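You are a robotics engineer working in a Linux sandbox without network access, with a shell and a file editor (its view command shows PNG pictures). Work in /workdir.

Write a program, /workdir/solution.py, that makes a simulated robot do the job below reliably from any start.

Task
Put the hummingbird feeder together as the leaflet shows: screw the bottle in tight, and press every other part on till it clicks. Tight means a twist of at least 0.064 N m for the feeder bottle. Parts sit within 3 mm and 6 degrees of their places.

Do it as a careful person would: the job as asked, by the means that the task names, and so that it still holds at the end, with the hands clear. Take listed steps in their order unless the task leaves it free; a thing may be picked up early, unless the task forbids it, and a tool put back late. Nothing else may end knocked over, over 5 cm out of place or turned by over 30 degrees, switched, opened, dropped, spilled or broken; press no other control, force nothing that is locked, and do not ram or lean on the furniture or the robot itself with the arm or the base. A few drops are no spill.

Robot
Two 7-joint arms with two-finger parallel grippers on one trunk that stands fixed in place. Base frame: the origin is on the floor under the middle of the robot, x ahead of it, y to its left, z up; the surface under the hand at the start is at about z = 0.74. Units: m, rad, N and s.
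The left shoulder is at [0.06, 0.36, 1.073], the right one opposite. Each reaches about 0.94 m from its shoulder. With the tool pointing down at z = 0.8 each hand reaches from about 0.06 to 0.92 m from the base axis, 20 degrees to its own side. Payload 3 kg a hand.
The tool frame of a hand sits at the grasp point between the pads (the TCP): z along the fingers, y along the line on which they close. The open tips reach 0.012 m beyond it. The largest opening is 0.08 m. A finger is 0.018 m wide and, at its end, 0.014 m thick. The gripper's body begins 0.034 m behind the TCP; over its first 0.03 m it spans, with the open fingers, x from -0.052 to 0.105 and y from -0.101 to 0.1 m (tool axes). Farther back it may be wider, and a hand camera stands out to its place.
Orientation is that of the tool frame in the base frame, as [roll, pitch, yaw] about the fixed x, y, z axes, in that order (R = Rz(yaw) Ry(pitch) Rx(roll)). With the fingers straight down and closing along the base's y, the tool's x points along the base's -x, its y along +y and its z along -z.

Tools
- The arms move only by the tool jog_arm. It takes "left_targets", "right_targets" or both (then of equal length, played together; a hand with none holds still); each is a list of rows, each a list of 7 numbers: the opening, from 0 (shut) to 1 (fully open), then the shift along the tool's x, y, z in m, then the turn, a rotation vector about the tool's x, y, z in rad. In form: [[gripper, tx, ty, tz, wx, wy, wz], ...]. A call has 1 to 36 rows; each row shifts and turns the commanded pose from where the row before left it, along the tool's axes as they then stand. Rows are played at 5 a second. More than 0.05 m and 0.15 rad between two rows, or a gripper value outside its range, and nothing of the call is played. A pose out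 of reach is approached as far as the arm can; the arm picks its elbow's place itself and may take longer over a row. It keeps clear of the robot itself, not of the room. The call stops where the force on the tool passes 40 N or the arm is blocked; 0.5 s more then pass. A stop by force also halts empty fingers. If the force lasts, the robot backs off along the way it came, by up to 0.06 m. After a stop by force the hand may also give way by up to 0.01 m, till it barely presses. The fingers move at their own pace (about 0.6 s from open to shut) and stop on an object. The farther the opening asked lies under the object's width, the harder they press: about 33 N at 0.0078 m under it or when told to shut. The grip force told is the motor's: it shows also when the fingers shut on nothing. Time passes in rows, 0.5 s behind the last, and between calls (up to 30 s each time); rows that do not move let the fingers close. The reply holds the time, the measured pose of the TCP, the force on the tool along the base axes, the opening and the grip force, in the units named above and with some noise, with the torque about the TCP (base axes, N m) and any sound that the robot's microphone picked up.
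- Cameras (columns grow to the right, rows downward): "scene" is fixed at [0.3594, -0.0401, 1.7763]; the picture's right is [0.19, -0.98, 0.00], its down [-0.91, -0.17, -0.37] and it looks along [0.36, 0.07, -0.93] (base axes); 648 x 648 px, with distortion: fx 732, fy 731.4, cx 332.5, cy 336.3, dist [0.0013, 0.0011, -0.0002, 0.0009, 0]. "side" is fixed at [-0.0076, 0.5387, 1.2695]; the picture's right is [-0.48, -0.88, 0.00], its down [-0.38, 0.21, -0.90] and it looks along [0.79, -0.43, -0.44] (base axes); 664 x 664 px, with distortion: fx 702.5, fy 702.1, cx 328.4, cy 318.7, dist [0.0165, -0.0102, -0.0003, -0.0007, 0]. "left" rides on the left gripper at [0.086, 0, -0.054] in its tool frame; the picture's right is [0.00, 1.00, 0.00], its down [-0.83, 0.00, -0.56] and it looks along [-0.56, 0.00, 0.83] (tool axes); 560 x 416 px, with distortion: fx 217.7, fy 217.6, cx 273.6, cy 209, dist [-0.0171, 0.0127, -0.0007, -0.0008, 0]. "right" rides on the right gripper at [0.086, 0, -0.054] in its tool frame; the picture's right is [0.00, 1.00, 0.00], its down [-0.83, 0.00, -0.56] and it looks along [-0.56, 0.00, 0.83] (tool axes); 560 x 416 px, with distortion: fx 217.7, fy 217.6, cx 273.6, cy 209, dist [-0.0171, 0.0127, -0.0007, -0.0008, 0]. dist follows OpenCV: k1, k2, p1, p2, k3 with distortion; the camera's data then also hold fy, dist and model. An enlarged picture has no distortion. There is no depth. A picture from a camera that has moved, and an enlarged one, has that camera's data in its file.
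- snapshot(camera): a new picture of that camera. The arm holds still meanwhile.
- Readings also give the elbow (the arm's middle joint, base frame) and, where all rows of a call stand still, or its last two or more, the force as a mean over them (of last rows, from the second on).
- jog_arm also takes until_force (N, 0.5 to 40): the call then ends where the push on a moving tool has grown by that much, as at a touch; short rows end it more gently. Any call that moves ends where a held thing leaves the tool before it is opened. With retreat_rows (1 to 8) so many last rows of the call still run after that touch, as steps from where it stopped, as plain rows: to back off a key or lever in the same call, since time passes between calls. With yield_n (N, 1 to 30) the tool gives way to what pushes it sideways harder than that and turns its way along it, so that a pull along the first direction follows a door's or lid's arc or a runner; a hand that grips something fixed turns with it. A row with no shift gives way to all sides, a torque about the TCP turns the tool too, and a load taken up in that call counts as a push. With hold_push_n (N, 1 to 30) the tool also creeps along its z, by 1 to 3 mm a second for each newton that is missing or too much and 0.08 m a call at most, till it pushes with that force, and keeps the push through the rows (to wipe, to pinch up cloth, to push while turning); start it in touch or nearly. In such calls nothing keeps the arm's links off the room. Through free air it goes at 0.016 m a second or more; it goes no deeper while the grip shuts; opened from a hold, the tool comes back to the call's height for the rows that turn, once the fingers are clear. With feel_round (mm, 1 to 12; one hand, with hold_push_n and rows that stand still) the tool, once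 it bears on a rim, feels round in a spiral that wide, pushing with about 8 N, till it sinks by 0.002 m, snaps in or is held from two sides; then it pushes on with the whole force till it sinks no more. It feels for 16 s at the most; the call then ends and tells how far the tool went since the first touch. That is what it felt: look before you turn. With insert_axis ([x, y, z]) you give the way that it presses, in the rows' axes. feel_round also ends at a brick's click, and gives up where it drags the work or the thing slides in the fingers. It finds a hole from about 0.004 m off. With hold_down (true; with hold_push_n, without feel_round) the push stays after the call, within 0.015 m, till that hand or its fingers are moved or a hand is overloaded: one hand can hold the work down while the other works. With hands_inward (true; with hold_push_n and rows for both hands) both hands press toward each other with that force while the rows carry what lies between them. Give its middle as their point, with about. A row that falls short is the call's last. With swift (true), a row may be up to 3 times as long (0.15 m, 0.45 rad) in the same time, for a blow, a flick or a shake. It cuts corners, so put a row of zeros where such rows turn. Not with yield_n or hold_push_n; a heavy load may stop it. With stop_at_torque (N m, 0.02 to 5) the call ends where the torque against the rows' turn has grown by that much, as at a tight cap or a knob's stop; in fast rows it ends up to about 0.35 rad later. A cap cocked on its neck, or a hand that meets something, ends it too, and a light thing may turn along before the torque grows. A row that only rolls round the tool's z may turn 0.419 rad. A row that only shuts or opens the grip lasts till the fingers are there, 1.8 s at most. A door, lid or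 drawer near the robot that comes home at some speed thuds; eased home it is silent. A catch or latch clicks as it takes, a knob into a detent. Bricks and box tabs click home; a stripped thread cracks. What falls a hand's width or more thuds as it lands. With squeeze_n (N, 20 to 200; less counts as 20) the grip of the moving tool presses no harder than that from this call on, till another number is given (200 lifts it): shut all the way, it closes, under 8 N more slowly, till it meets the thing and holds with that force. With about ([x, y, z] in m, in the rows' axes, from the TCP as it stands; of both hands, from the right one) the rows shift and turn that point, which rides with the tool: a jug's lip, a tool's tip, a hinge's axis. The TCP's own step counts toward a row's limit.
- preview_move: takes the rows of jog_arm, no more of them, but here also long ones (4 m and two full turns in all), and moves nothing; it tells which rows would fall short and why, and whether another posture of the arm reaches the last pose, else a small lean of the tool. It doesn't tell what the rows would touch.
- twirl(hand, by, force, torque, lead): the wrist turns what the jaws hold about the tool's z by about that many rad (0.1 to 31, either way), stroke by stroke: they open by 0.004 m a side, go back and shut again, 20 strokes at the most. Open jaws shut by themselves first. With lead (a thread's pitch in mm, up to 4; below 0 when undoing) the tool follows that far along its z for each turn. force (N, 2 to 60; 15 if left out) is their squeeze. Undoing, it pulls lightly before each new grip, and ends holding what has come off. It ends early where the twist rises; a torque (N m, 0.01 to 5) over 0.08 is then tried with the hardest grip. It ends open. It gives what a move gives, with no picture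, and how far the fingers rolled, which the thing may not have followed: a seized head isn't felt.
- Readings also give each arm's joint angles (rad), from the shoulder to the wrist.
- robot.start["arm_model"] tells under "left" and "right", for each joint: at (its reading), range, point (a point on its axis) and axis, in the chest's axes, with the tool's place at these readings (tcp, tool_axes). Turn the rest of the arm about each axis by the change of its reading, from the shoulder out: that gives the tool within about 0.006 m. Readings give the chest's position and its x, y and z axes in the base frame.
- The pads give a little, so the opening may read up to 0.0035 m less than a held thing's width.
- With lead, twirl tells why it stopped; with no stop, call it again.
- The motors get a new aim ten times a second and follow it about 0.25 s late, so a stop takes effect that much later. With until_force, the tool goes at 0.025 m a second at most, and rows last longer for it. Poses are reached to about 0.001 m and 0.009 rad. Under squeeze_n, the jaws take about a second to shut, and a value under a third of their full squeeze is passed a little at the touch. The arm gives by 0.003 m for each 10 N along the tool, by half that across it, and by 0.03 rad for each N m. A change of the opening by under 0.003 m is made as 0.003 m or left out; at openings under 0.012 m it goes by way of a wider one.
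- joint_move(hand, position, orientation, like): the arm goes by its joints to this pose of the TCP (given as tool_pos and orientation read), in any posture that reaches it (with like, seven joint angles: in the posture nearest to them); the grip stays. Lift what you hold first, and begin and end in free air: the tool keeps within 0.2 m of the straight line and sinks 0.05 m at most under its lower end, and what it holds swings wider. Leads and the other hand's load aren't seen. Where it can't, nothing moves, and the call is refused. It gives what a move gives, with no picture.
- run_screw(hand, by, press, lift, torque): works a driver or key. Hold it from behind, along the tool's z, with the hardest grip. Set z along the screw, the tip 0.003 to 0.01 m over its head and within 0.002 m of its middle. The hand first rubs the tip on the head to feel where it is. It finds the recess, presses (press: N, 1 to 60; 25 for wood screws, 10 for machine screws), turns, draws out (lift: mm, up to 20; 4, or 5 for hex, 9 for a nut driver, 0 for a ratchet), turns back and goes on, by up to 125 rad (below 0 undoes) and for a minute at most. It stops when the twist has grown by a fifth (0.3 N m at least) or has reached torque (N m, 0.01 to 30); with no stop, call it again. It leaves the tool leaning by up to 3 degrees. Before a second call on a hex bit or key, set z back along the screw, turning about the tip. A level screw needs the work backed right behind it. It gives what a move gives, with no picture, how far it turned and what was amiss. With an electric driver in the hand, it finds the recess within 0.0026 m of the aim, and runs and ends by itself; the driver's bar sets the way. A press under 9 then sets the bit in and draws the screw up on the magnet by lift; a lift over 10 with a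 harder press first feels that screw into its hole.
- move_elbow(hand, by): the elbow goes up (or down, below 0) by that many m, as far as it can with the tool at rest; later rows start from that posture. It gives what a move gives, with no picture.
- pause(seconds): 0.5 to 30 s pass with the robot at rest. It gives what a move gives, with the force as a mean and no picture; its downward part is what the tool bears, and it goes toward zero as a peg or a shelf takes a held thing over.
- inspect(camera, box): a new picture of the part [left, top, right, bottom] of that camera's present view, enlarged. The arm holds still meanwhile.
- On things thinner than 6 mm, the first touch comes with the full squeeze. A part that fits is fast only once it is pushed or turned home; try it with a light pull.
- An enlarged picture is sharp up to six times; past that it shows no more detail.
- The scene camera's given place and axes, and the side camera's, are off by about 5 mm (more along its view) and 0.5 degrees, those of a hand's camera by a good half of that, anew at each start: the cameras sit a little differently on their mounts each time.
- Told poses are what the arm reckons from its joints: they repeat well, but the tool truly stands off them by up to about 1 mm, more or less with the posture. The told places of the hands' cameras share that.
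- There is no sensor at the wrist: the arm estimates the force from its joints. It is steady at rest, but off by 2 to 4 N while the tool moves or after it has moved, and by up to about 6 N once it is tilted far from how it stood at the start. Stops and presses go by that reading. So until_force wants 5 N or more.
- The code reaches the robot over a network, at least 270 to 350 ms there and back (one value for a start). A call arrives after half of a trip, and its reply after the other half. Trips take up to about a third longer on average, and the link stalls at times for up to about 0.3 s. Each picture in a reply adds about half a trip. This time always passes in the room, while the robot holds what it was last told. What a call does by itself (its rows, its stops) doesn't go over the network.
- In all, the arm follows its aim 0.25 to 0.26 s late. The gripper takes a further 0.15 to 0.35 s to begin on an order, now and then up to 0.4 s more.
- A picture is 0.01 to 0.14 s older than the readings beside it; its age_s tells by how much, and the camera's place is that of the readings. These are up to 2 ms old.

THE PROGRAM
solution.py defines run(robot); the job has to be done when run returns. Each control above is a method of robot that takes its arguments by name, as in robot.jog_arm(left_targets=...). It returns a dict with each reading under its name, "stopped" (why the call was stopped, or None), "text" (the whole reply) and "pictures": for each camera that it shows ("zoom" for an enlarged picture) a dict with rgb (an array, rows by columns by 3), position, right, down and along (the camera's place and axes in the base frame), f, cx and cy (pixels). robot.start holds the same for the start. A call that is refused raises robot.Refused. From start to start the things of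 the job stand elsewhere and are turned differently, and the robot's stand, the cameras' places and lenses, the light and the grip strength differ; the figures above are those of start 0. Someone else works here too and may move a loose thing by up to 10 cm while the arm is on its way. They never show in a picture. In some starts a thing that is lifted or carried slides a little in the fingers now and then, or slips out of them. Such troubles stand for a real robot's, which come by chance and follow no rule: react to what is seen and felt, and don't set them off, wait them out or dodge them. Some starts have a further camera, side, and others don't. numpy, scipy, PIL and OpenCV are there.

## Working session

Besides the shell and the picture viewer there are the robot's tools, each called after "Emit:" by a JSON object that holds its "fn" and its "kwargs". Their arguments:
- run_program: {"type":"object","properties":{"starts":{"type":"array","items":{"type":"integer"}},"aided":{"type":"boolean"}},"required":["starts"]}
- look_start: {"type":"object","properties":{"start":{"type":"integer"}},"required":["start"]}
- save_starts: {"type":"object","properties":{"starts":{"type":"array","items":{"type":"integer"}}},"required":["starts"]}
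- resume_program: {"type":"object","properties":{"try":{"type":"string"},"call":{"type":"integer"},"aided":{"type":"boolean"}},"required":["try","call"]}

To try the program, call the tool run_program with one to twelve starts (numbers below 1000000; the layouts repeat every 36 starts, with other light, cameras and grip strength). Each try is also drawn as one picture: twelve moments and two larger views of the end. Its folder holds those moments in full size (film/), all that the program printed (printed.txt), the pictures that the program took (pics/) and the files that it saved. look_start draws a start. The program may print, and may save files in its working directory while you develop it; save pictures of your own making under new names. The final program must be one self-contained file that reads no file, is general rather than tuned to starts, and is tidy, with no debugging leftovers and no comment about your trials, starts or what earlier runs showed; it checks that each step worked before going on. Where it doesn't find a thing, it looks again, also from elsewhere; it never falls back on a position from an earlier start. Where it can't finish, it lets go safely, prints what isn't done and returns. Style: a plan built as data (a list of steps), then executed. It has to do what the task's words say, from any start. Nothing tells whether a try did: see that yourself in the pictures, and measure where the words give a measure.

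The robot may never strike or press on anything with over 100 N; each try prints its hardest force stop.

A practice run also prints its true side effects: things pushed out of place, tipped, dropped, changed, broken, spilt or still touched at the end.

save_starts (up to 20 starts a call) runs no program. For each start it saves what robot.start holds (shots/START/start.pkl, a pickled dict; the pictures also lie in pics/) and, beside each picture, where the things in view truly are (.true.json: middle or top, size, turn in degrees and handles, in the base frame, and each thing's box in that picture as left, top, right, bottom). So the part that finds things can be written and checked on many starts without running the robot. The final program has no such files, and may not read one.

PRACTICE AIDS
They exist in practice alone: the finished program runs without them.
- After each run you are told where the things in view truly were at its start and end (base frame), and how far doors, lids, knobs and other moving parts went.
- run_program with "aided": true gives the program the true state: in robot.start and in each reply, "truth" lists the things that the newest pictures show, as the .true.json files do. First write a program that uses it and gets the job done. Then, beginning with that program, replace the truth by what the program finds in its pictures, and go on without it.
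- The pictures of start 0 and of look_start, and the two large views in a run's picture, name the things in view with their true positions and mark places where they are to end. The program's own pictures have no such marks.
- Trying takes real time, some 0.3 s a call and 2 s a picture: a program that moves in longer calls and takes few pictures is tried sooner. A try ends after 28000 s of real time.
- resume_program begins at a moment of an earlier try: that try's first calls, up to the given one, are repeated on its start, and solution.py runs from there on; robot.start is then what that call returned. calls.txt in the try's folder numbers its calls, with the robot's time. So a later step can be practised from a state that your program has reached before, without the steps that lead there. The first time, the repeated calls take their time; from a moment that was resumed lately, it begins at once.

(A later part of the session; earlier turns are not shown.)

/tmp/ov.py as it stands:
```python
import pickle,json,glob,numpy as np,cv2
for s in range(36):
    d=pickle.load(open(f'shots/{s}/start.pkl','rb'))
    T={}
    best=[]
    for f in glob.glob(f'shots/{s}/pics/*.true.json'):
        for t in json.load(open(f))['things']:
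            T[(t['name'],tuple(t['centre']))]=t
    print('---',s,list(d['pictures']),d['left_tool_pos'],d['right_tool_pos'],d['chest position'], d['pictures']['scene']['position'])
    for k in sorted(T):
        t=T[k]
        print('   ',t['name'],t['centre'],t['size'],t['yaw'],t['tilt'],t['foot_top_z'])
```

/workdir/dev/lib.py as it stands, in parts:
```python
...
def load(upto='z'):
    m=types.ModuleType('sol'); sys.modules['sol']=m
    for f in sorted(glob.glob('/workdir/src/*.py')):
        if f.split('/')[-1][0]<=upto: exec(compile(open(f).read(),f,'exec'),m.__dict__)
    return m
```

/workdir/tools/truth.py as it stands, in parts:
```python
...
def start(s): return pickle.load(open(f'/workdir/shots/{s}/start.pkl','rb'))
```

```bash
cd /workdir && cat src/f_job.py dev/trace.py; ls runs; cat dev/e9.py dev/ov.py dev/lib.py
```

```text
# ---------------------------------------------------------------- the job

@dataclass(frozen=True)
class Seat:
    """Where a part belongs in the dish's frame, and how far over that it begins to enter."""
    kind: Kind
    place: tuple
    entry: float

    def poses(self, dish):
        """The part's poses that look alike."""
        turns = np.arange(12) * np.pi / 6 if self.kind is BOTTLE else np.arange(self.kind.fold) * self.kind.period
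        return np.array([dish.pose @ pose(self.place, (0, 0, turn)) for turn in turns])


COVER_SEAT = Seat(COVER, (0, 0, 0.017), 0.025)
FLOWER_SEATS = [Seat(FLOWER, tuple(polar(SEAT_RADIUS, k * QUARTER, 0.027)), 0.01) for k in range(4)]
GUARD_SEATS = [Seat(GUARD, tuple(polar(SEAT_RADIUS, k * QUARTER, 0.0385)), 0.008) for k in range(4)]
BOTTLE_SEAT = Seat(BOTTLE, (0, 0, 0.026), 0.016)
CAP_SEAT = Seat(CAP, (0, 0, 0.1675), 0.012)
PRESSES = (10, 18, 25, 30)
WOUND = 2.15            # how far the wrist is turned either way for screwing
STROKE = 0.85           # how far the bottle is turned between two looks at the dish


class Job(Hands):

    # step 1: the dish goes where the arms can work on it

    def choose_site(self):
        bench, dish = self.bench, self.find(DISH)[0]
        peg = self.find(PEG)[0]
        spots = np.vstack((dish.xy, GRID[::4, ::4][bench.margin[::4, ::4] > 0.095]))
        reach = np.array([length(spots - arm.shoulder[:2]) for arm in self.arms])
        main = reach[self.arms.index(self.near(peg.xy, np.inf)[0])]
        away = length(spots - dish.xy)
        costs = 4 * away + 0.5 * (away > 0) + 10 * np.maximum(main - 0.68, 0)
        costs += 20 * np.maximum(0.12 - bench.margin[cells(spots)], 0)
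        costs[(main > EASY_REACH) | (main < 0.42) | (length(spots - peg.xy) < 0.165) & (away > 0)] = np.inf
        for thing in bench.things:
            if thing.kind not in (DISH, PEG):
                costs += (1 + (thing.kind is BOTTLE)) * (self.gap_to_dish(thing, spots) < 0.012) * (away > 0)
                within = [length(thing.xy - arm.shoulder[:2]) < PLUMB_REACH for arm in self.arms]
                costs += 1.0 * any(within) * ~np.any(reach[within] <= EASY_REACH, 0)
        return spots[np.argmin(costs)]

    @staticmethod
    def gap_to_dish(thing, spots):
        corners = np.vstack(thing.pieces())[::4, :2]
        return length(spots[..., None, :] - corners).min(-1) - DISH.radius

    def place_dish(self):
        self.calibrate(self.near(self.find(PEG)[0].xy, np.inf)[0])
        self.bench.site = site = self.choose_site()
        if length(site - self.find(DISH)[0].xy) < 0.005:
            return
        arm = self.can_grip(self.find(DISH)[0], self.near(site, EASY_REACH)) or self.near(site, np.inf)[0]
        for _ in range(8):
            self.view_from_above(arm, site)
            in_the_way = [thing for thing in self.bench.things
                          if thing.kind not in (DISH, PEG) and self.gap_to_dish(thing, site) < 0.012]
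            if not in_the_way:
                dish = self.find(DISH)[0]
                self.pick(arm, dish)
                frames = np.array([upright(site, dish.yaw + k * np.pi / 6) for k in range(12)])
                return self.put_down(arm, frames, np.zeros(len(frames)))
            self.shift(in_the_way[0])
        raise Setback('the place for the dish could not be cleared')

    # steps 2 to 4 and 6: parts that are pressed on

    def workers(self):
        """The arms that can work on the dish, which is fetched back if it has been moved out of their reach."""
        if not self.near(self.find(DISH)[0].xy, EASY_REACH + 0.015):
            self.place_dish()
        return self.near(self.find(DISH)[0].xy, EASY_REACH + 0.015)

    def ready(self, kind):
        """A loose part of this kind and an arm that can take it, fingers straight down, to the dish."""
        for _ in range(3):
            things = self.find(kind)
            for thing in things:
                arm = self.can_grip(thing, self.workers(), lean=0)
                if arm:
                    return arm, thing
            self.shift(things[0])
        raise Setback(f'the {kind.name} could not be brought within reach')

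    def bring_over(self, arm, seat, costs=0):
        """Carries the load to just over its seat, by a fresh look at both, and returns the tool's pose when seated."""
        dish = self.find(DISH)[0]
        for _ in range(3):
            tools, risk = self.holds(arm, seat.poses(dish))
            choice = self.easiest(arm, tools, risk + (costs(tools) if costs else 0))
            if choice is None:
                raise Setback(f'the seat of the {seat.kind.name} is out of reach')
            self.travel(arm, shifted(tools[choice], (seat.entry + 0.03) * UP))
            view = arm.look()
            self.check_load(arm, view)
            self.identify(arm, dish, view)
            goal = seat.poses(dish)[choice] @ np.linalg.inv(arm.load.pose)
            if length(goal[:2, 3] - arm.tool[:2, 3]) < 0.015:
                break
        if slant(goal) < np.pi - 0.35:
            raise Setback(f'the {seat.kind.name} has tipped in the fingers')
        arm.move(shifted(goal, (seat.entry + 0.012) * UP), step=0.01, until_force=10)
        arm.move(shifted(goal, (seat.entry + 0.003) * UP), step=0.005, until_force=10)
        return goal

    def press_on(self, seat):
        arm, thing = self.ready(seat.kind)
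        self.pick(arm, thing, lean=0)
        goal = self.bring_over(arm, seat)
        arm.clicked = False
        arm.touch(goal)
        for force in PRESSES:
            if not arm.clicked:
                arm.jog(rest=6, hold_push_n=force)
            if not arm.clicked and force == PRESSES[0] and arm.tool[2, 3] - goal[2, 3] > 0.005:
                arm.jog(rest=6, hold_push_n=12, feel_round=4)
        if not arm.clicked:
            arm.jog(arm.rows([shifted(arm.tool, -0.006 * UP)], 0.001), rest=2, until_force=8)
        if not arm.clicked:
            raise Setback(f'the {seat.kind.name} did not click')
        self.bench.fitted.append(Thing(seat.kind, pose(seat.place)))
        self.let_go(arm, 0.06)
        self.confirm(arm, seat)

    def confirm(self, arm, seat):
        view, dish = arm.look(), self.find(DISH)[0]
        self.identify(arm, dish, view)
        expected = Thing(seat.kind, dish.pose @ pose(seat.place))
        frame, support = fit([view], expected, (0.0005, 0.0005, 0.003, 0.01, 0.01, 0.2))
        frame = turn_to_marks(view, expected.at(frame))
        print('confirm', seat.kind.name, round(support, 2), (np.linalg.inv(expected.pose) @ frame)[:3, 3].round(4),
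              np.degrees(wrap(Thing(seat.kind, frame).yaw - dish.yaw, seat.kind.period)).round(1))

    # step 5: the bottle

    def ready_cap(self):
        cap = self.find(CAP)[0]
        if self.handy(cap.pose[None])[0] > 1.5 or not self.can_grip(cap, self.workers(), lean=0):
            self.shift(cap)

    def stand_bottle(self):
        """Stands the lying bottle on the draining peg, so that it can be gripped from above."""
        if not self.find(BOTTLE)[0].lies:
            return
        peg = self.find(PEG)[0]
        arm = self.near(peg.xy, np.inf)[0]
        for _ in range(2):
            bottle = self.find(BOTTLE)[0]
            if self.can_grip(bottle, [arm], tools=upending_grips(bottle.pose)):
                break
            self.shift(bottle)
        self.inspect(arm, peg)
        self.pick(arm, self.find(BOTTLE)[0], options=lambda bottle: upending_grips(bottle.pose))
        self.put_on_peg(arm)

    def turn_bottle(self, arm, angle, push):
        """Turns the gripped bottle clockwise, pressing down, and returns how far the dish turned with it."""
        dish = self.find(DISH)[0]
        axis, before, count = upright(dish.xy), dish.yaw, int(angle / 0.11) + 1
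        step = np.linalg.inv(arm.tool) @ axis @ pose(turn=(0, 0, -angle / count)) @ np.linalg.inv(axis) @ arm.tool
        stopped = arm.jog([as_row(step)] * count, hold_push_n=push)['stopped']
        if stopped:
            raise Setback(f'turning the bottle {stopped}')
        self.identify(arm, dish, arm.look())
        return wrap(before - dish.yaw - STROKE / 2, QUARTER) + STROKE / 2

    def start_bottle(self):
        """Takes the bottle from above, sets its neck in the dish and turns till the thread holds it."""
        self.stand_bottle()
        bottle = self.find(BOTTLE)[0]
        arm = self.near(bottle.xy, np.inf)[0]
        self.pick(arm, bottle, lean=0.25)
        goal = self.bring_over(arm, BOTTLE_SEAT, lambda tools: np.abs(arm.spin(tools) - WOUND))
        over = arm.touch(goal)
        if over is not None and over > 0.012:
            arm.jog(rest=6, hold_push_n=8, feel_round=5)
        if over is None or arm.tool[2, 3] - goal[2, 3] > 0.012:
            raise Setback('the neck of the bottle did not go into the dish')
        arm.load = None
        self.bench.fitted.append(Thing(BOTTLE, pose(BOTTLE_SEAT.place)))
        self.turn_bottle(arm, arm.spin(arm.tool) + WOUND, 6)
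        self.let_go(arm, 0.04)

    def grip_bottle(self, arm):
        """Takes a new grip on the bottle in the dish, with the wrist wound back."""
        dish = self.find(DISH)[0]
        height = TABLE + BOTTLE_SEAT.place[2] + BOTTLE.ledge + 0.017
        yaw = arm.bearing(dish.xy) + WOUND - arm.side * np.pi / 4
        self.calibrate(arm)
        arm.opening = WIDEST
        self.travel(arm, hand_pose((*dish.xy, height + 0.05), yaw))
        self.identify(arm, dish, arm.look())
        arm.move(hand_pose((*dish.xy, height + 0.04), yaw))
        arm.move(hand_pose((*dish.xy, height), yaw), step=0.008, until_force=10)
        arm.close_on(BOTTLE)

    def tighten_bottle(self):
        """Screws the bottle down till it drags the dish round, which it presses on the table.

        That takes a twist of some 0.02 N m for each newton of the push, well over what counts as tight.
        """
        arm = self.workers()[0]
        for _ in range(7):
            self.grip_bottle(arm)
            while arm.spin(arm.tool) - STROKE > -WOUND - 0.2:
                if self.turn_bottle(arm, STROKE, 11) > 0.3:
                    self.let_go(arm, 0.07)
                    return self.confirm(arm, BOTTLE_SEAT)
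            self.let_go(arm, 0.04)
        raise Setback('the bottle did not get tight')

    def clear_hands(self):
        for arm in self.arms:
            self.park(arm)

    def recover(self):
        """Gets the hands empty and out of touch."""
        for arm in self.arms:
            if arm.load:
                arm.move(shifted(arm.tool, 0.035 * UP), step=0.01)
                self.put_aside(arm)
            elif arm.tool[2, 3] < 0.98:
                self.let_go(arm)


def make_plan():
    """The steps in the leaflet's order: what each is for, the method that does it, and its arguments."""
    return [
        ('find the parts', Job.survey),
        ('set the dish where both hands can work', Job.place_dish),
        ('press the cover on', Job.press_on, COVER_SEAT),
        *((f'press flower {n} on', Job.press_on, seat) for n, seat in enumerate(FLOWER_SEATS, 1)),
        *((f'press bee guard {n} on', Job.press_on, seat) for n, seat in enumerate(GUARD_SEATS, 1)),
        ('lay the hanger cap ready', Job.ready_cap),
        ('stand the bottle on the draining peg', Job.stand_bottle),
        ('set the bottle into the dish', Job.start_bottle),
        ('screw the bottle tight', Job.tighten_bottle),
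        ('press the hanger cap on', Job.press_on, CAP_SEAT),
        ('take the hands away', Job.clear_hands),
    ]


def attempt(job, purpose, action, *arguments, tries=4):
    for _ in range(tries):
        try:
            action(job, *arguments)
            print(f'done: {purpose}')
            return True
        except (Setback, job.refusal) as setback:
            print(f'setback ({purpose}): {setback}')
            for _ in range(3):
                try:
                    job.recover()
                    break
                except (Setback, job.refusal) as further:
                    print(f'setback (freeing the hands): {further}')
    return False


def run(robot):
    job, plan = Job(robot), make_plan()
    job.refusal = robot.Refused
    for index, step in enumerate(plan):
        if not attempt(job, *step):
            attempt(job, *plan[-1])
            print('not done: ' + '; '.join(purpose for purpose, *_ in plan[index:-1]))
            return
    print('the feeder is together')


# ---- development tracing (not part of the final program)
import time as _time, traceback as _tb, pickle as _pk
np.set_printoptions(precision=4, suppress=True, linewidth=200)
_NAME={'dish':'nectar dish','cover':'feeder cover','flower':'feeder flower','bee guard':'bee guard','hanger cap':'hanger cap','draining peg':'draining peg','bottle':'feeder bottle'}
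_S={'t':0,'n':0,'truth':None,'views':[]}
def _log(*a): print(f"[{_S['t']:.0f}s #{_S['n']}]",*a)
class _Robot:
    def __init__(s,r): s._r=r; s.start=r.start; s.Refused=r.Refused
    def __getattr__(s,k):
        f=getattr(s._r,k)
        def g(**kw):
            _S['n']+=1; r=f(**kw); _S['t']=r.get('time',_S['t']); _S['r']=r
            if r.get('truth') and r.get('pictures'): _S['truth']=r['truth']
            extra=[l for l in r['text'].split('\n') if not l.startswith(('left_','right_','chest','time','left joints','right joints','stopped'))]
            if k=='preview_move':
                if 'every row is in reach' not in r['text']: _log('   preview',r['text'][:130].replace('\n',' '))
            elif k=='jog_arm':
                h='left' if 'left_targets' in kw else 'right'; o={a:b for a,b in kw.items() if 'targets' not in a}
                if r['stopped'] or extra or 'hold_push_n' in o: _log('   jog',h,o,r[h+'_tool_pos'],'f',r[h+'_ft_force'],'tz',r[h+'_wrist_torque'][2],'gap',r[h+'_finger_gap'],(r['stopped'] or '').split('): ')[-1][:45],[e[-110:] for e in extra] or '')
            return r
        return g
def _true(kind,xy):
    c=[t for t in _S['truth'] or [] if t['name']==_NAME[kind.name]]
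    if not c: return ''
    t=min(c,key=lambda t:length(np.array(t['centre'][:2])-xy)); return f"err={((xy-t['centre'][:2])*1e3).round(1)} z={t['foot_top_z']} tilt={t['tilt']}"
def _wrap(cls,name,before=None,after=None):
    f=getattr(cls,name)
    def g(self,*a,**k):
        if before: before(self,*a,**k)
        r=f(self,*a,**k)
        if after: after(self,r,*a,**k)
        return r
    setattr(cls,name,g)
_fit0=fit
def fit(*a,**k):
    r=_fit0(*a,**k); _S['sup']=round(float(r[1]),2)
    if k.get('held'): _log('   heldfit',_S['sup'])
    return r
def _look(self,v):
    r=_S['r']; pic=dict(r['pictures'][self.name]); pic['rgb']=cv2.imencode('.png',pic['rgb'])[1] if KEEP else None
    _S['views'].append(dict(n=_S['n'],hand=self.name,pic=pic,tool=self.tool,gap=self.gap,mount=self.eye.mount.copy(),table=self.eye.table,truth=r.get('truth'),load=(self.load.kind.name,self.load.pose.copy()) if self.load else None))
KEEP=True
_wrap(Arm,'look',after=_look)
_wrap(Hands,'identify',after=lambda s,r,arm,t,v:_log('  saw',t.kind.name,t.xy,f'yaw {np.degrees(t.yaw):.1f}',_S['sup'],_true(t.kind,t.xy)))
_wrap(Hands,'pick',before=lambda s,arm,t,*a,**k:_log(' pick',arm.name,t.kind.name,t.xy),after=lambda s,r,arm,t,*a,**k:_log('  holds',arm.gap,'at',arm.load.pose[:3,3]*1e3,f'lean {np.degrees(np.pi-slant(arm.tool)):.0f} spin {arm.spin(arm.tool):.2f}'))
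def _cl0(s,arm,v): _S['lp']=arm.load.pose.copy()
def _cl1(s,r,arm,v):
    d=arm.load.pose@np.linalg.inv(_S['lp']); _log('  in hand: shift',((arm.load.pose-_S['lp'])[:3,3]*1e3).round(1),'turn',np.degrees(Rotation.from_matrix(d[:3,:3]).as_rotvec()).round(1),_true(arm.load.kind,arm.load.moved(arm.tool).xy))
_wrap(Hands,'check_load',_cl0,_cl1)
_wrap(Hands,'put_down',after=lambda s,r,arm,*a:_log(' put',s.bench.things[-1].kind.name,s.bench.things[-1].xy))
_wrap(Arm,'touch',before=lambda s,goal,**k:_log('  touch from',((s.tool-goal)[:3,3]*1e3).round(1)),after=lambda s,r,goal,**k:_log('  touched at',((s.tool-goal)[:3,3]*1e3).round(1)))
def _slip(s):
    _log('  RECOVER',[(t['name'][-6:],t['centre'],t['tilt']) for t in _S['r'].get('truth') or [] if t['tilt']>3 and 'bottle' not in t['name']])
_wrap(Job,'recover',before=_slip)
def _sv(s,r):
    for t in s.bench.things: _log('  ',t.kind.name,t.xy.round(3),t.sightings)
    b=s.bench; im=np.dstack([np.clip(b.margin*2000,0,255),np.clip((b.backdrop-TABLE)*800,0,255),(relief(b.things)>0)*255]).astype(np.uint8)[::-1,::-1]; cv2.imwrite('map.png',im)
_wrap(Hands,'survey',after=_sv)
_wrap(Hands,'search',before=lambda s,k,*a:_log(' search',[x.name for x in s.bench.missing(k)]))
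_wrap(Job,'choose_site',after=lambda s,r:_log(' site',r,'dish',s.bench.all(DISH)[0].xy))
_wrap(Job,'turn_bottle',after=lambda s,r,arm,a,p:_log(f'  turned {a:.2f} dish followed {r:.2f} z {arm.tool[2,3]:.4f}'))
_run0=run
def run(robot):
    t0=_time.time()
    try: _run0(_Robot(robot))
    except Exception: print(_tb.format_exc())
    _log('end; real',round(_time.time()-t0)); _pk.dump(_S['views'],open('views.pkl','wb'))
003_start0
004_start1
005_start1
006_start1
007_start24
008_start24
009_start24
010_start24
011_start24
012_start16
012_start20
012_start24
013_start1
014_start1
015_start1
016_start1
016_start24
017_start0
017_start2
017_start3
017_start4
017_start5
017_start6
017_start7
017_start8
018_start3

np.set_printoptions(precision=2,suppress=True,linewidth=200)
def run(robot):
    job=Job(robot); L,R=job.arms
    job.park(L)
    peg=np.array([0.772,-0.179]); out=[]
    def go(*st):
        rows=R.rows(st); es=[]
        for i in range(0,len(rows),6):
            r=R.jog(rows[i:i+6]); es.append(r['right_elbow'])
            if r['stopped']: out.append('  STOP '+r['stopped'][:60]); break
        es=np.array(es); return f"elbow y {es[:,1].min():.2f}..{es[:,1].max():.2f} zmin {es[:,2].min():.2f} q {np.array(r['right_joint angles'])}"
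    for neck in (0.05,2.0,3.14,-1.6):
        g=shifted(upending_grips(lying((0.63,-0.39),neck))[2],0.12*UP)
        if not np.isfinite(R.strain(g)): out.append(f'neck {neck} no grip'); continue
        for a in (-0.9,-0.6,-0.3,0.0,0.3):
            s=go(g)
            goal=hand_pose((*peg,0.93),R.bearing(peg)+a,polar(np.radians(70),R.bearing(peg)+a)[:2])
            ok=R.reaches(goal,shifted(goal,-0.06*UP))
            out.append(f'neck {neck} aslant {a} back: {s[:30]} | '+(go(goal,shifted(goal,-0.05*UP)) if ok else 'no'))
            if ok: go(goal)
    print('\n'.join(out))
"""python3 dev/ov.py run n1 n2 ... : overlay of the model (at truth poses) on stored views"""
import sys,pickle; sys.path.insert(0,'/workdir/dev')
from lib import load
globals().update({k:v for k,v in load('f').__dict__.items() if not k.startswith('__')})
NAME={'nectar dish':DISH,'feeder cover':COVER,'feeder flower':FLOWER,'bee guard':GUARD,'hanger cap':CAP,'draining peg':PEG,'feeder bottle':BOTTLE}
def views(run):
    import glob
    V=pickle.load(open(glob.glob(f'/workdir/runs/{run}*/views.pkl')[0],'rb')); return {v['n']:v for v in V}
KIND={k.name:k for k in KINDS}
def mk(v):
    pic=dict(v['pic']); pic['rgb']=cv2.imdecode(pic['rgb'],1)
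    load_=Thing(KIND[v['load'][0]],v['load'][1]) if v['load'] else None
    w=View(pic,Eye(v['mount'],v['table']),v['tool'],v['gap'],load_); w.raw=pic['rgb']; w.load=load_; return w
def draw(w,things,S=3,crop=None):
    im=cv2.resize(w.raw,None,fx=S,fy=S,interpolation=cv2.INTER_CUBIC)
    for t,c in things:
        try: p,px,n=outline_samples(w,t.kind,t.pose,True)
        except Exception as e: continue
        for q in px: cv2.circle(im,tuple(np.rint((q+.5)*S-.5).astype(int)),1,c,-1)
    if crop is not None: im=im[crop[1]*S:crop[3]*S,crop[0]*S:crop[2]*S]
    return im[...,::-1]
def truths(v):
    out=[]
    for t in v['truth'] or []:
        if t['name'] in NAME and t['tilt']<10: out.append(Thing(NAME[t['name']],upright(t['centre'],np.radians(t['yaw']),t['foot_top_z'][0])))
    return out
if __name__=='__main__':
    V=views(sys.argv[1]); ims=[]
    for n in sys.argv[2:]:
        v=V[int(n)]; w=mk(v); th=[(t,(0,0,255)) for t in truths(v)]
        if w.load: th.append((w.load.moved(w.tool),(255,0,255)))
        ims.append(draw(w,th,3,(130,20,430,300)))
    while len(ims)%2: ims.append(ims[0]*0)
    cv2.imwrite('/tmp/ov.png',np.vstack([np.hstack(ims[i:i+2]) for i in range(0,len(ims),2)]))
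import glob,sys,types
def load(upto='z'):
    m=types.ModuleType('sol'); sys.modules['sol']=m
    for f in sorted(glob.glob('/workdir/src/*.py')):
        if f.split('/')[-1][0]<=upto: exec(compile(open(f).read(),f,'exec'),m.__dict__)
    return m
```

View /workdir/start0/pics/000_scene.png

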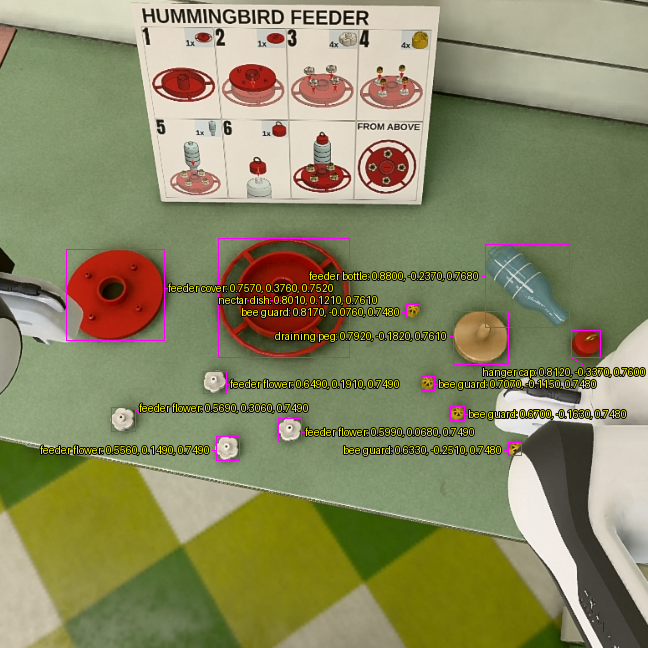

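```bash
cd /workdir && cat runs/018_start3/printed.txt; ls runs/018_start3 runs/017_start3; head -c 1500 runs/017_start3/calls.txt; python3 - <<'E'
import pickle
s=pickle.load(open('shots/3/start.pkl','rb'))
import numpy as np
np.set_printoptions(precision=4,suppress=True)
m=s['arm_model']['right']
for k,v in m.items(): print(k,np.array(v))
print(s['chest position'])
E
```

```text
neck 0.05 aslant -0.9 back: elbow y -0.37..-0.35 zmin 1.37 | elbow y -0.30..-0.05 zmin 1.03 q [ 1.42  1.64 -1.3   1.77  0.52  0.28  1.26]
neck 0.05 aslant -0.6 back: elbow y -0.41..-0.07 zmin 1.16 | elbow y -0.35..-0.07 zmin 1.05 q [ 1.33  1.53 -1.1   1.73  1.28 -0.13  0.3 ]
neck 0.05 aslant -0.3 back: elbow y -0.42..-0.11 zmin 1.21 | elbow y -0.37..-0.16 zmin 1.24 q [ 1.02  0.86 -0.89  2.15 -0.04 -0.57  0.11]
neck 0.05 aslant 0.0 back: elbow y -0.31..-0.17 zmin 1.26 | no
  STOP stopped in row 6 (right hand): the arm was blocked; the comm
neck 0.05 aslant 0.3 back: elbow y -0.31..-0.31 zmin 1.31 | elbow y -0.50..-0.34 zmin 1.17 q [-0.69  1.14  1.08  2.02  0.   -0.56 -1.16]
  STOP stopped in row 2 (right hand): the arm was blocked; the comm
neck 2.0 aslant -0.9 back: elbow y -0.49..-0.43 zmin 1.27 | elbow y -0.35..-0.09 zmin 1.15 q [ 1.26  1.23 -1.13  1.76 -0.67  0.31  2.08]
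neck 2.0 aslant -0.6 back: elbow y -0.38..-0.23 zmin 1.31 | elbow y -0.33..-0.07 zmin 1.08 q [ 1.33  1.45 -1.16  1.9   0.39 -0.21  1.13]
neck 2.0 aslant -0.3 back: elbow y -0.38..-0.25 zmin 1.31 | elbow y -0.35..-0.15 zmin 1.21 q [ 1.03  0.96 -0.91  2.04  0.01 -0.57  0.91]
neck 2.0 aslant 0.0 back: elbow y -0.50..-0.37 zmin 1.30 | no
  STOP stopped in row 2 (right hand): the arm was blocked (forearm 
neck 2.0 aslant 0.3 back: elbow y -0.50..-0.50 zmin 1.30 | elbow y -0.51..-0.51 zmin 1.29 q [-0.95  0.64  0.94  2.08 -0.11  0.46  0.51]
  STOP stopped in row 4 (right hand): the arm was blocked; the comm
neck 3.14 aslant -0.9 back: elbow y -0.48..-0.46 zmin 1.27 | elbow y -0.40..-0.06 zmin 1.08 q [ 1.37  1.46 -1.24  1.8   0.02  0.23  1.61]
neck 3.14 aslant -0.6 back: elbow y -0.32..-0.18 zmin 1.28 | elbow y -0.26..-0.07 zmin 1.07 q [ 1.32  1.46 -1.15  1.89  0.43 -0.19  1.08]
neck 3.14 aslant -0.3 back: elbow y -0.32..-0.22 zmin 1.28 | elbow y -0.29..-0.11 zmin 1.17 q [ 1.15  1.14 -1.06  1.99 -0.   -0.57  1.03]
neck 3.14 aslant 0.0 back: elbow y -0.40..-0.34 zmin 1.29 | no
  STOP stopped in row 5 (right hand): the arm was blocked (forearm 
neck 3.14 aslant 0.3 back: elbow y -0.40..-0.40 zmin 1.29 | elbow y -0.49..-0.41 zmin 1.16 q [-0.65  1.15  1.04  1.98 -0.04 -0.56 -1.  ]
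  STOP stopped in row 1 (right hand): the arm was blocked (forearm 
neck -1.6 aslant -0.9 back: elbow y -0.38..-0.31 zmin 1.31 | elbow y -0.28..-0.07 zmin 1.10 q [ 1.34  1.38 -1.21  1.79 -0.27  0.24  1.81]
neck -1.6 aslant -0.6 back: elbow y -0.31..-0.13 zmin 1.24 | elbow y -0.27..-0.07 zmin 1.08 q [ 1.34  1.47 -1.21  1.91  0.13 -0.19  1.38]
neck -1.6 aslant -0.3 back: elbow y -0.31..-0.14 zmin 1.25 | elbow y -0.28..-0.10 zmin 1.14 q [ 1.2   1.25 -1.17  1.98 -0.07 -0.57  1.22]
neck -1.6 aslant 0.0 back: elbow y -0.34..-0.18 zmin 1.27 | no
neck -1.6 aslant 0.3 back: elbow y -0.34..-0.34 zmin 1.34 | elbow y -0.49..-0.34 zmin 1.17 q [-0.67  1.14  1.06  2.   -0.03 -0.57 -1.03]
runs/017_start3:
calls.txt
film
film.png
map.png
pics
printed.txt
solution.py
views.pkl

runs/018_start3:
calls.txt
film
film.png
pics
printed.txt
solution.py
1 2.8 s jog_arm
2 5.0 s jog_arm
3 5.3 s snapshot
4 8.7 s jog_arm
5 9.0 s snapshot
6 12.5 s jog_arm
7 12.8 s snapshot
8 16.3 s jog_arm
9 19.5 s jog_arm
10 19.8 s snapshot
11 23.2 s jog_arm
12 23.5 s snapshot
13 27.0 s jog_arm
14 27.3 s snapshot
15 34.0 s preview_move
16 37.5 s jog_arm
17 37.8 s snapshot
18 38.3 s preview_move
19 42.3 s jog_arm
20 42.6 s snapshot
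21 43.1 s preview_move
22 47.1 s jog_arm
23 47.4 s snapshot
24 47.9 s preview_move
25 51.9 s jog_arm
26 52.2 s snapshot
27 52.7 s preview_move
28 59.0 s jog_arm
29 59.3 s snapshot
30 61.2 s preview_move
31 63.6 s jog_arm
32 64.0 s snapshot
33 65.5 s preview_move
34 68.1 s jog_arm
35 68.4 s snapshot
36 70.1 s preview_move
37 71.7 s jog_arm
38 73.7 s jog_arm
39 75.6 s jog_arm
40 77.5 s jog_arm
41 77.8 s preview_move
42 80.0 s jog_arm
43 83.8 s jog_arm
44 85.2 s jog_arm
45 87.2 s jog_arm
46 91.8 s jog_arm
47 92.1 s preview_move
48 96.7 s jog_arm
49 97.0 s snapshot
50 97.5 s preview_move
51 101.5 s jog_arm
52 101.8 s snapshot
53 102.3 s preview_move
54 106.3 s jog_arm
55 106.6 s snapshot
56 107.1 s preview_move
57 111.2 s jog_arm
58 111.5 s snapshot
59 112.0 s preview_move
60 118.2 s jog_arm
61 118.5 s snapshot
62 120.3 s preview_move
63 123.7 s jog_arm
64 124.0 s snapshot
65 125.4 s preview_move
66 127.8 s jog_arm
67 129.8 s jog_arm
68 131.8 s jog_arm
69 133.6 s jog_arm
70 133.9 s preview_move
71 137.3 s jog_arm
72 137.6 s snapshot
73 139.9 s jog_arm
74 141.5 s jog_arm
75 145.4 s jog_arm
76 147.4 s jog_arm
77 149.4 s jog_at [ 0.1482 -0.3782  0.1237  2.5065  0.0548  1.0102  0.2339]
range [[-2.8623  2.8623]
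 [-1.7279  1.7279]
 [-2.8623  2.8623]
 [ 0.1047  3.0369]
 [-2.8623  2.8623]
 [-0.576   3.1241]
 [-3.6477  2.0769]]
point [[ 0.06   -0.36    0.    ]
 [ 0.06   -0.36    0.    ]
 [-0.0554 -0.3772  0.2937]
 [ 0.0183 -0.3559  0.3239]
 [ 0.3763 -0.2657  0.1899]
 [ 0.3763 -0.2657  0.1899]
 [ 0.462  -0.2452  0.083 ]]
axis [[ 0.      0.      1.    ]
 [-0.1477  0.989   0.    ]
 [-0.3653 -0.0546  0.9293]
 [-0.2601  0.9645 -0.0456]
 [ 0.8243  0.1972 -0.5307]
 [-0.2322  0.9727  0.0008]
 [ 0.001   0.001  -1.    ]]
slides [False False False False False False False]
tcp [ 0.4621 -0.2451 -0.017 ]
tool_axes [[-1.     -0.0003 -0.001 ]
 [-0.0003  1.      0.001 ]
 [ 0.001   0.001  -1.    ]]
[0.0003, 0.0, 1.0732]
```

```bash
cd /workdir && for s in 0 2 3 4 5 6 7 8; do echo == $s; grep -n "setback\|Traceback\|Error\|not done\|together\|end;" runs/017_start$s/printed.txt | head -12; done
```

```text
== 0
19:setback (set the dish where both hands can work): the fingers did not close on the flower
20:Traceback (most recent call last):
41:Traceback (most recent call last):
57:KeyError: 'tilt'
59:[118s #55] end; real 94
== 2
82:setback (press flower 3 on): the flower has shifted in the fingers
83:Traceback (most recent call last):
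100:Traceback (most recent call last):
116:KeyError: 'tilt'
118:[277s #145] end; real 243
== 3
86:setback (press flower 3 on): the flower did not click
191:setback (stand the bottle on the draining peg): the right arm stopped in row 19 (right hand): the arm was blocked (forearm on something outside); the commanded pose is now the measured one
212:setback (stand the bottle on the draining peg): the right arm stopped in row 20 (right hand): the arm was blocked; the commanded pose is now the measured one
233:setback (stand the bottle on the draining peg): the right arm stopped in row 20 (right hand): the arm was blocked; the commanded pose is now the measured one
236:setback (freeing the hands): the right arm stopped in row 2 (right hand): the arm was blocked (forearm on something outside); the commanded pose is now the measured one
239:setback (freeing the hands): the right arm stopped in row 2 (right hand): the arm was blocked (forearm on something outside); the commanded pose is now the measured one
260:setback (stand the bottle on the draining peg): the right arm stopped in row 20 (right hand): the arm was blocked (forearm on something outside); the commanded pose is now the measured one
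272:not done: stand the bottle on the draining peg; set the bottle into the dish; screw the bottle tight; press the hanger cap on
273:[693s #352] end; real 612
== 4
68:setback (press flower 1 on): the flower has shifted in the fingers
188:setback (stand the bottle on the draining peg): the bottle is out of reach
190:setback (stand the bottle on the draining peg): the bottle is out of reach
192:setback (stand the bottle on the draining peg): the bottle is out of reach
194:setback (stand the bottle on the draining peg): the bottle is out of reach
197:not done: stand the bottle on the draining peg; set the bottle into the dish; screw the bottle tight; press the hanger cap on
198:[557s #296] end; real 498
== 5
53:setback (press flower 2 on): the flower has shifted in the fingers
64:setback (press flower 2 on): the flower has shifted in the fingers
72:setback (press flower 2 on): the flower is not where it was
79:setback (press flower 2 on): the flower has shifted in the fingers
86:not done: press flower 2 on; press flower 3 on; press flower 4 on; press bee guard 1 on; press bee guard 2 on; press bee guard 3 on; press bee guard 4 on; lay the hanger cap ready; stand the bottle on the draining peg; set the bottle into the dish; screw the bottle tight; press the hanger cap on
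87:[229s #125] end; real 202
== 6
53:setback (press flower 1 on): the flower has shifted in the fingers
64:setback (press flower 1 on): the flower has shifted in the fingers
75:setback (press flower 1 on): the flower has shifted in the fingers
90:setback (press flower 1 on): the flower has shifted in the fingers
94:setback (freeing the hands): the flower did not come down on the table
101:not done: press flower 1 on; press flower 2 on; press flower 3 on; press flower 4 on; press bee guard 1 on; press bee guard 2 on; press bee guard 3 on; press bee guard 4 on; lay the hanger cap ready; stand the bottle on the draining peg; set the bottle into the dish; screw the bottle tight; press the hanger cap on
102:[338s #175] end; real 287
== 7
35:setback (set the dish where both hands can work): the dish slipped out of the fingers
36:Traceback (most recent call last):
60:Traceback (most recent call last):
76:KeyError: 'tilt'
78:[186s #92] end; real 147
== 8
54:setback (press flower 1 on): the flower has shifted in the fingers
55:Traceback (most recent call last):
72:Traceback (most recent call last):
88:KeyError: 'tilt'
90:[212s #106] end; real 182
```

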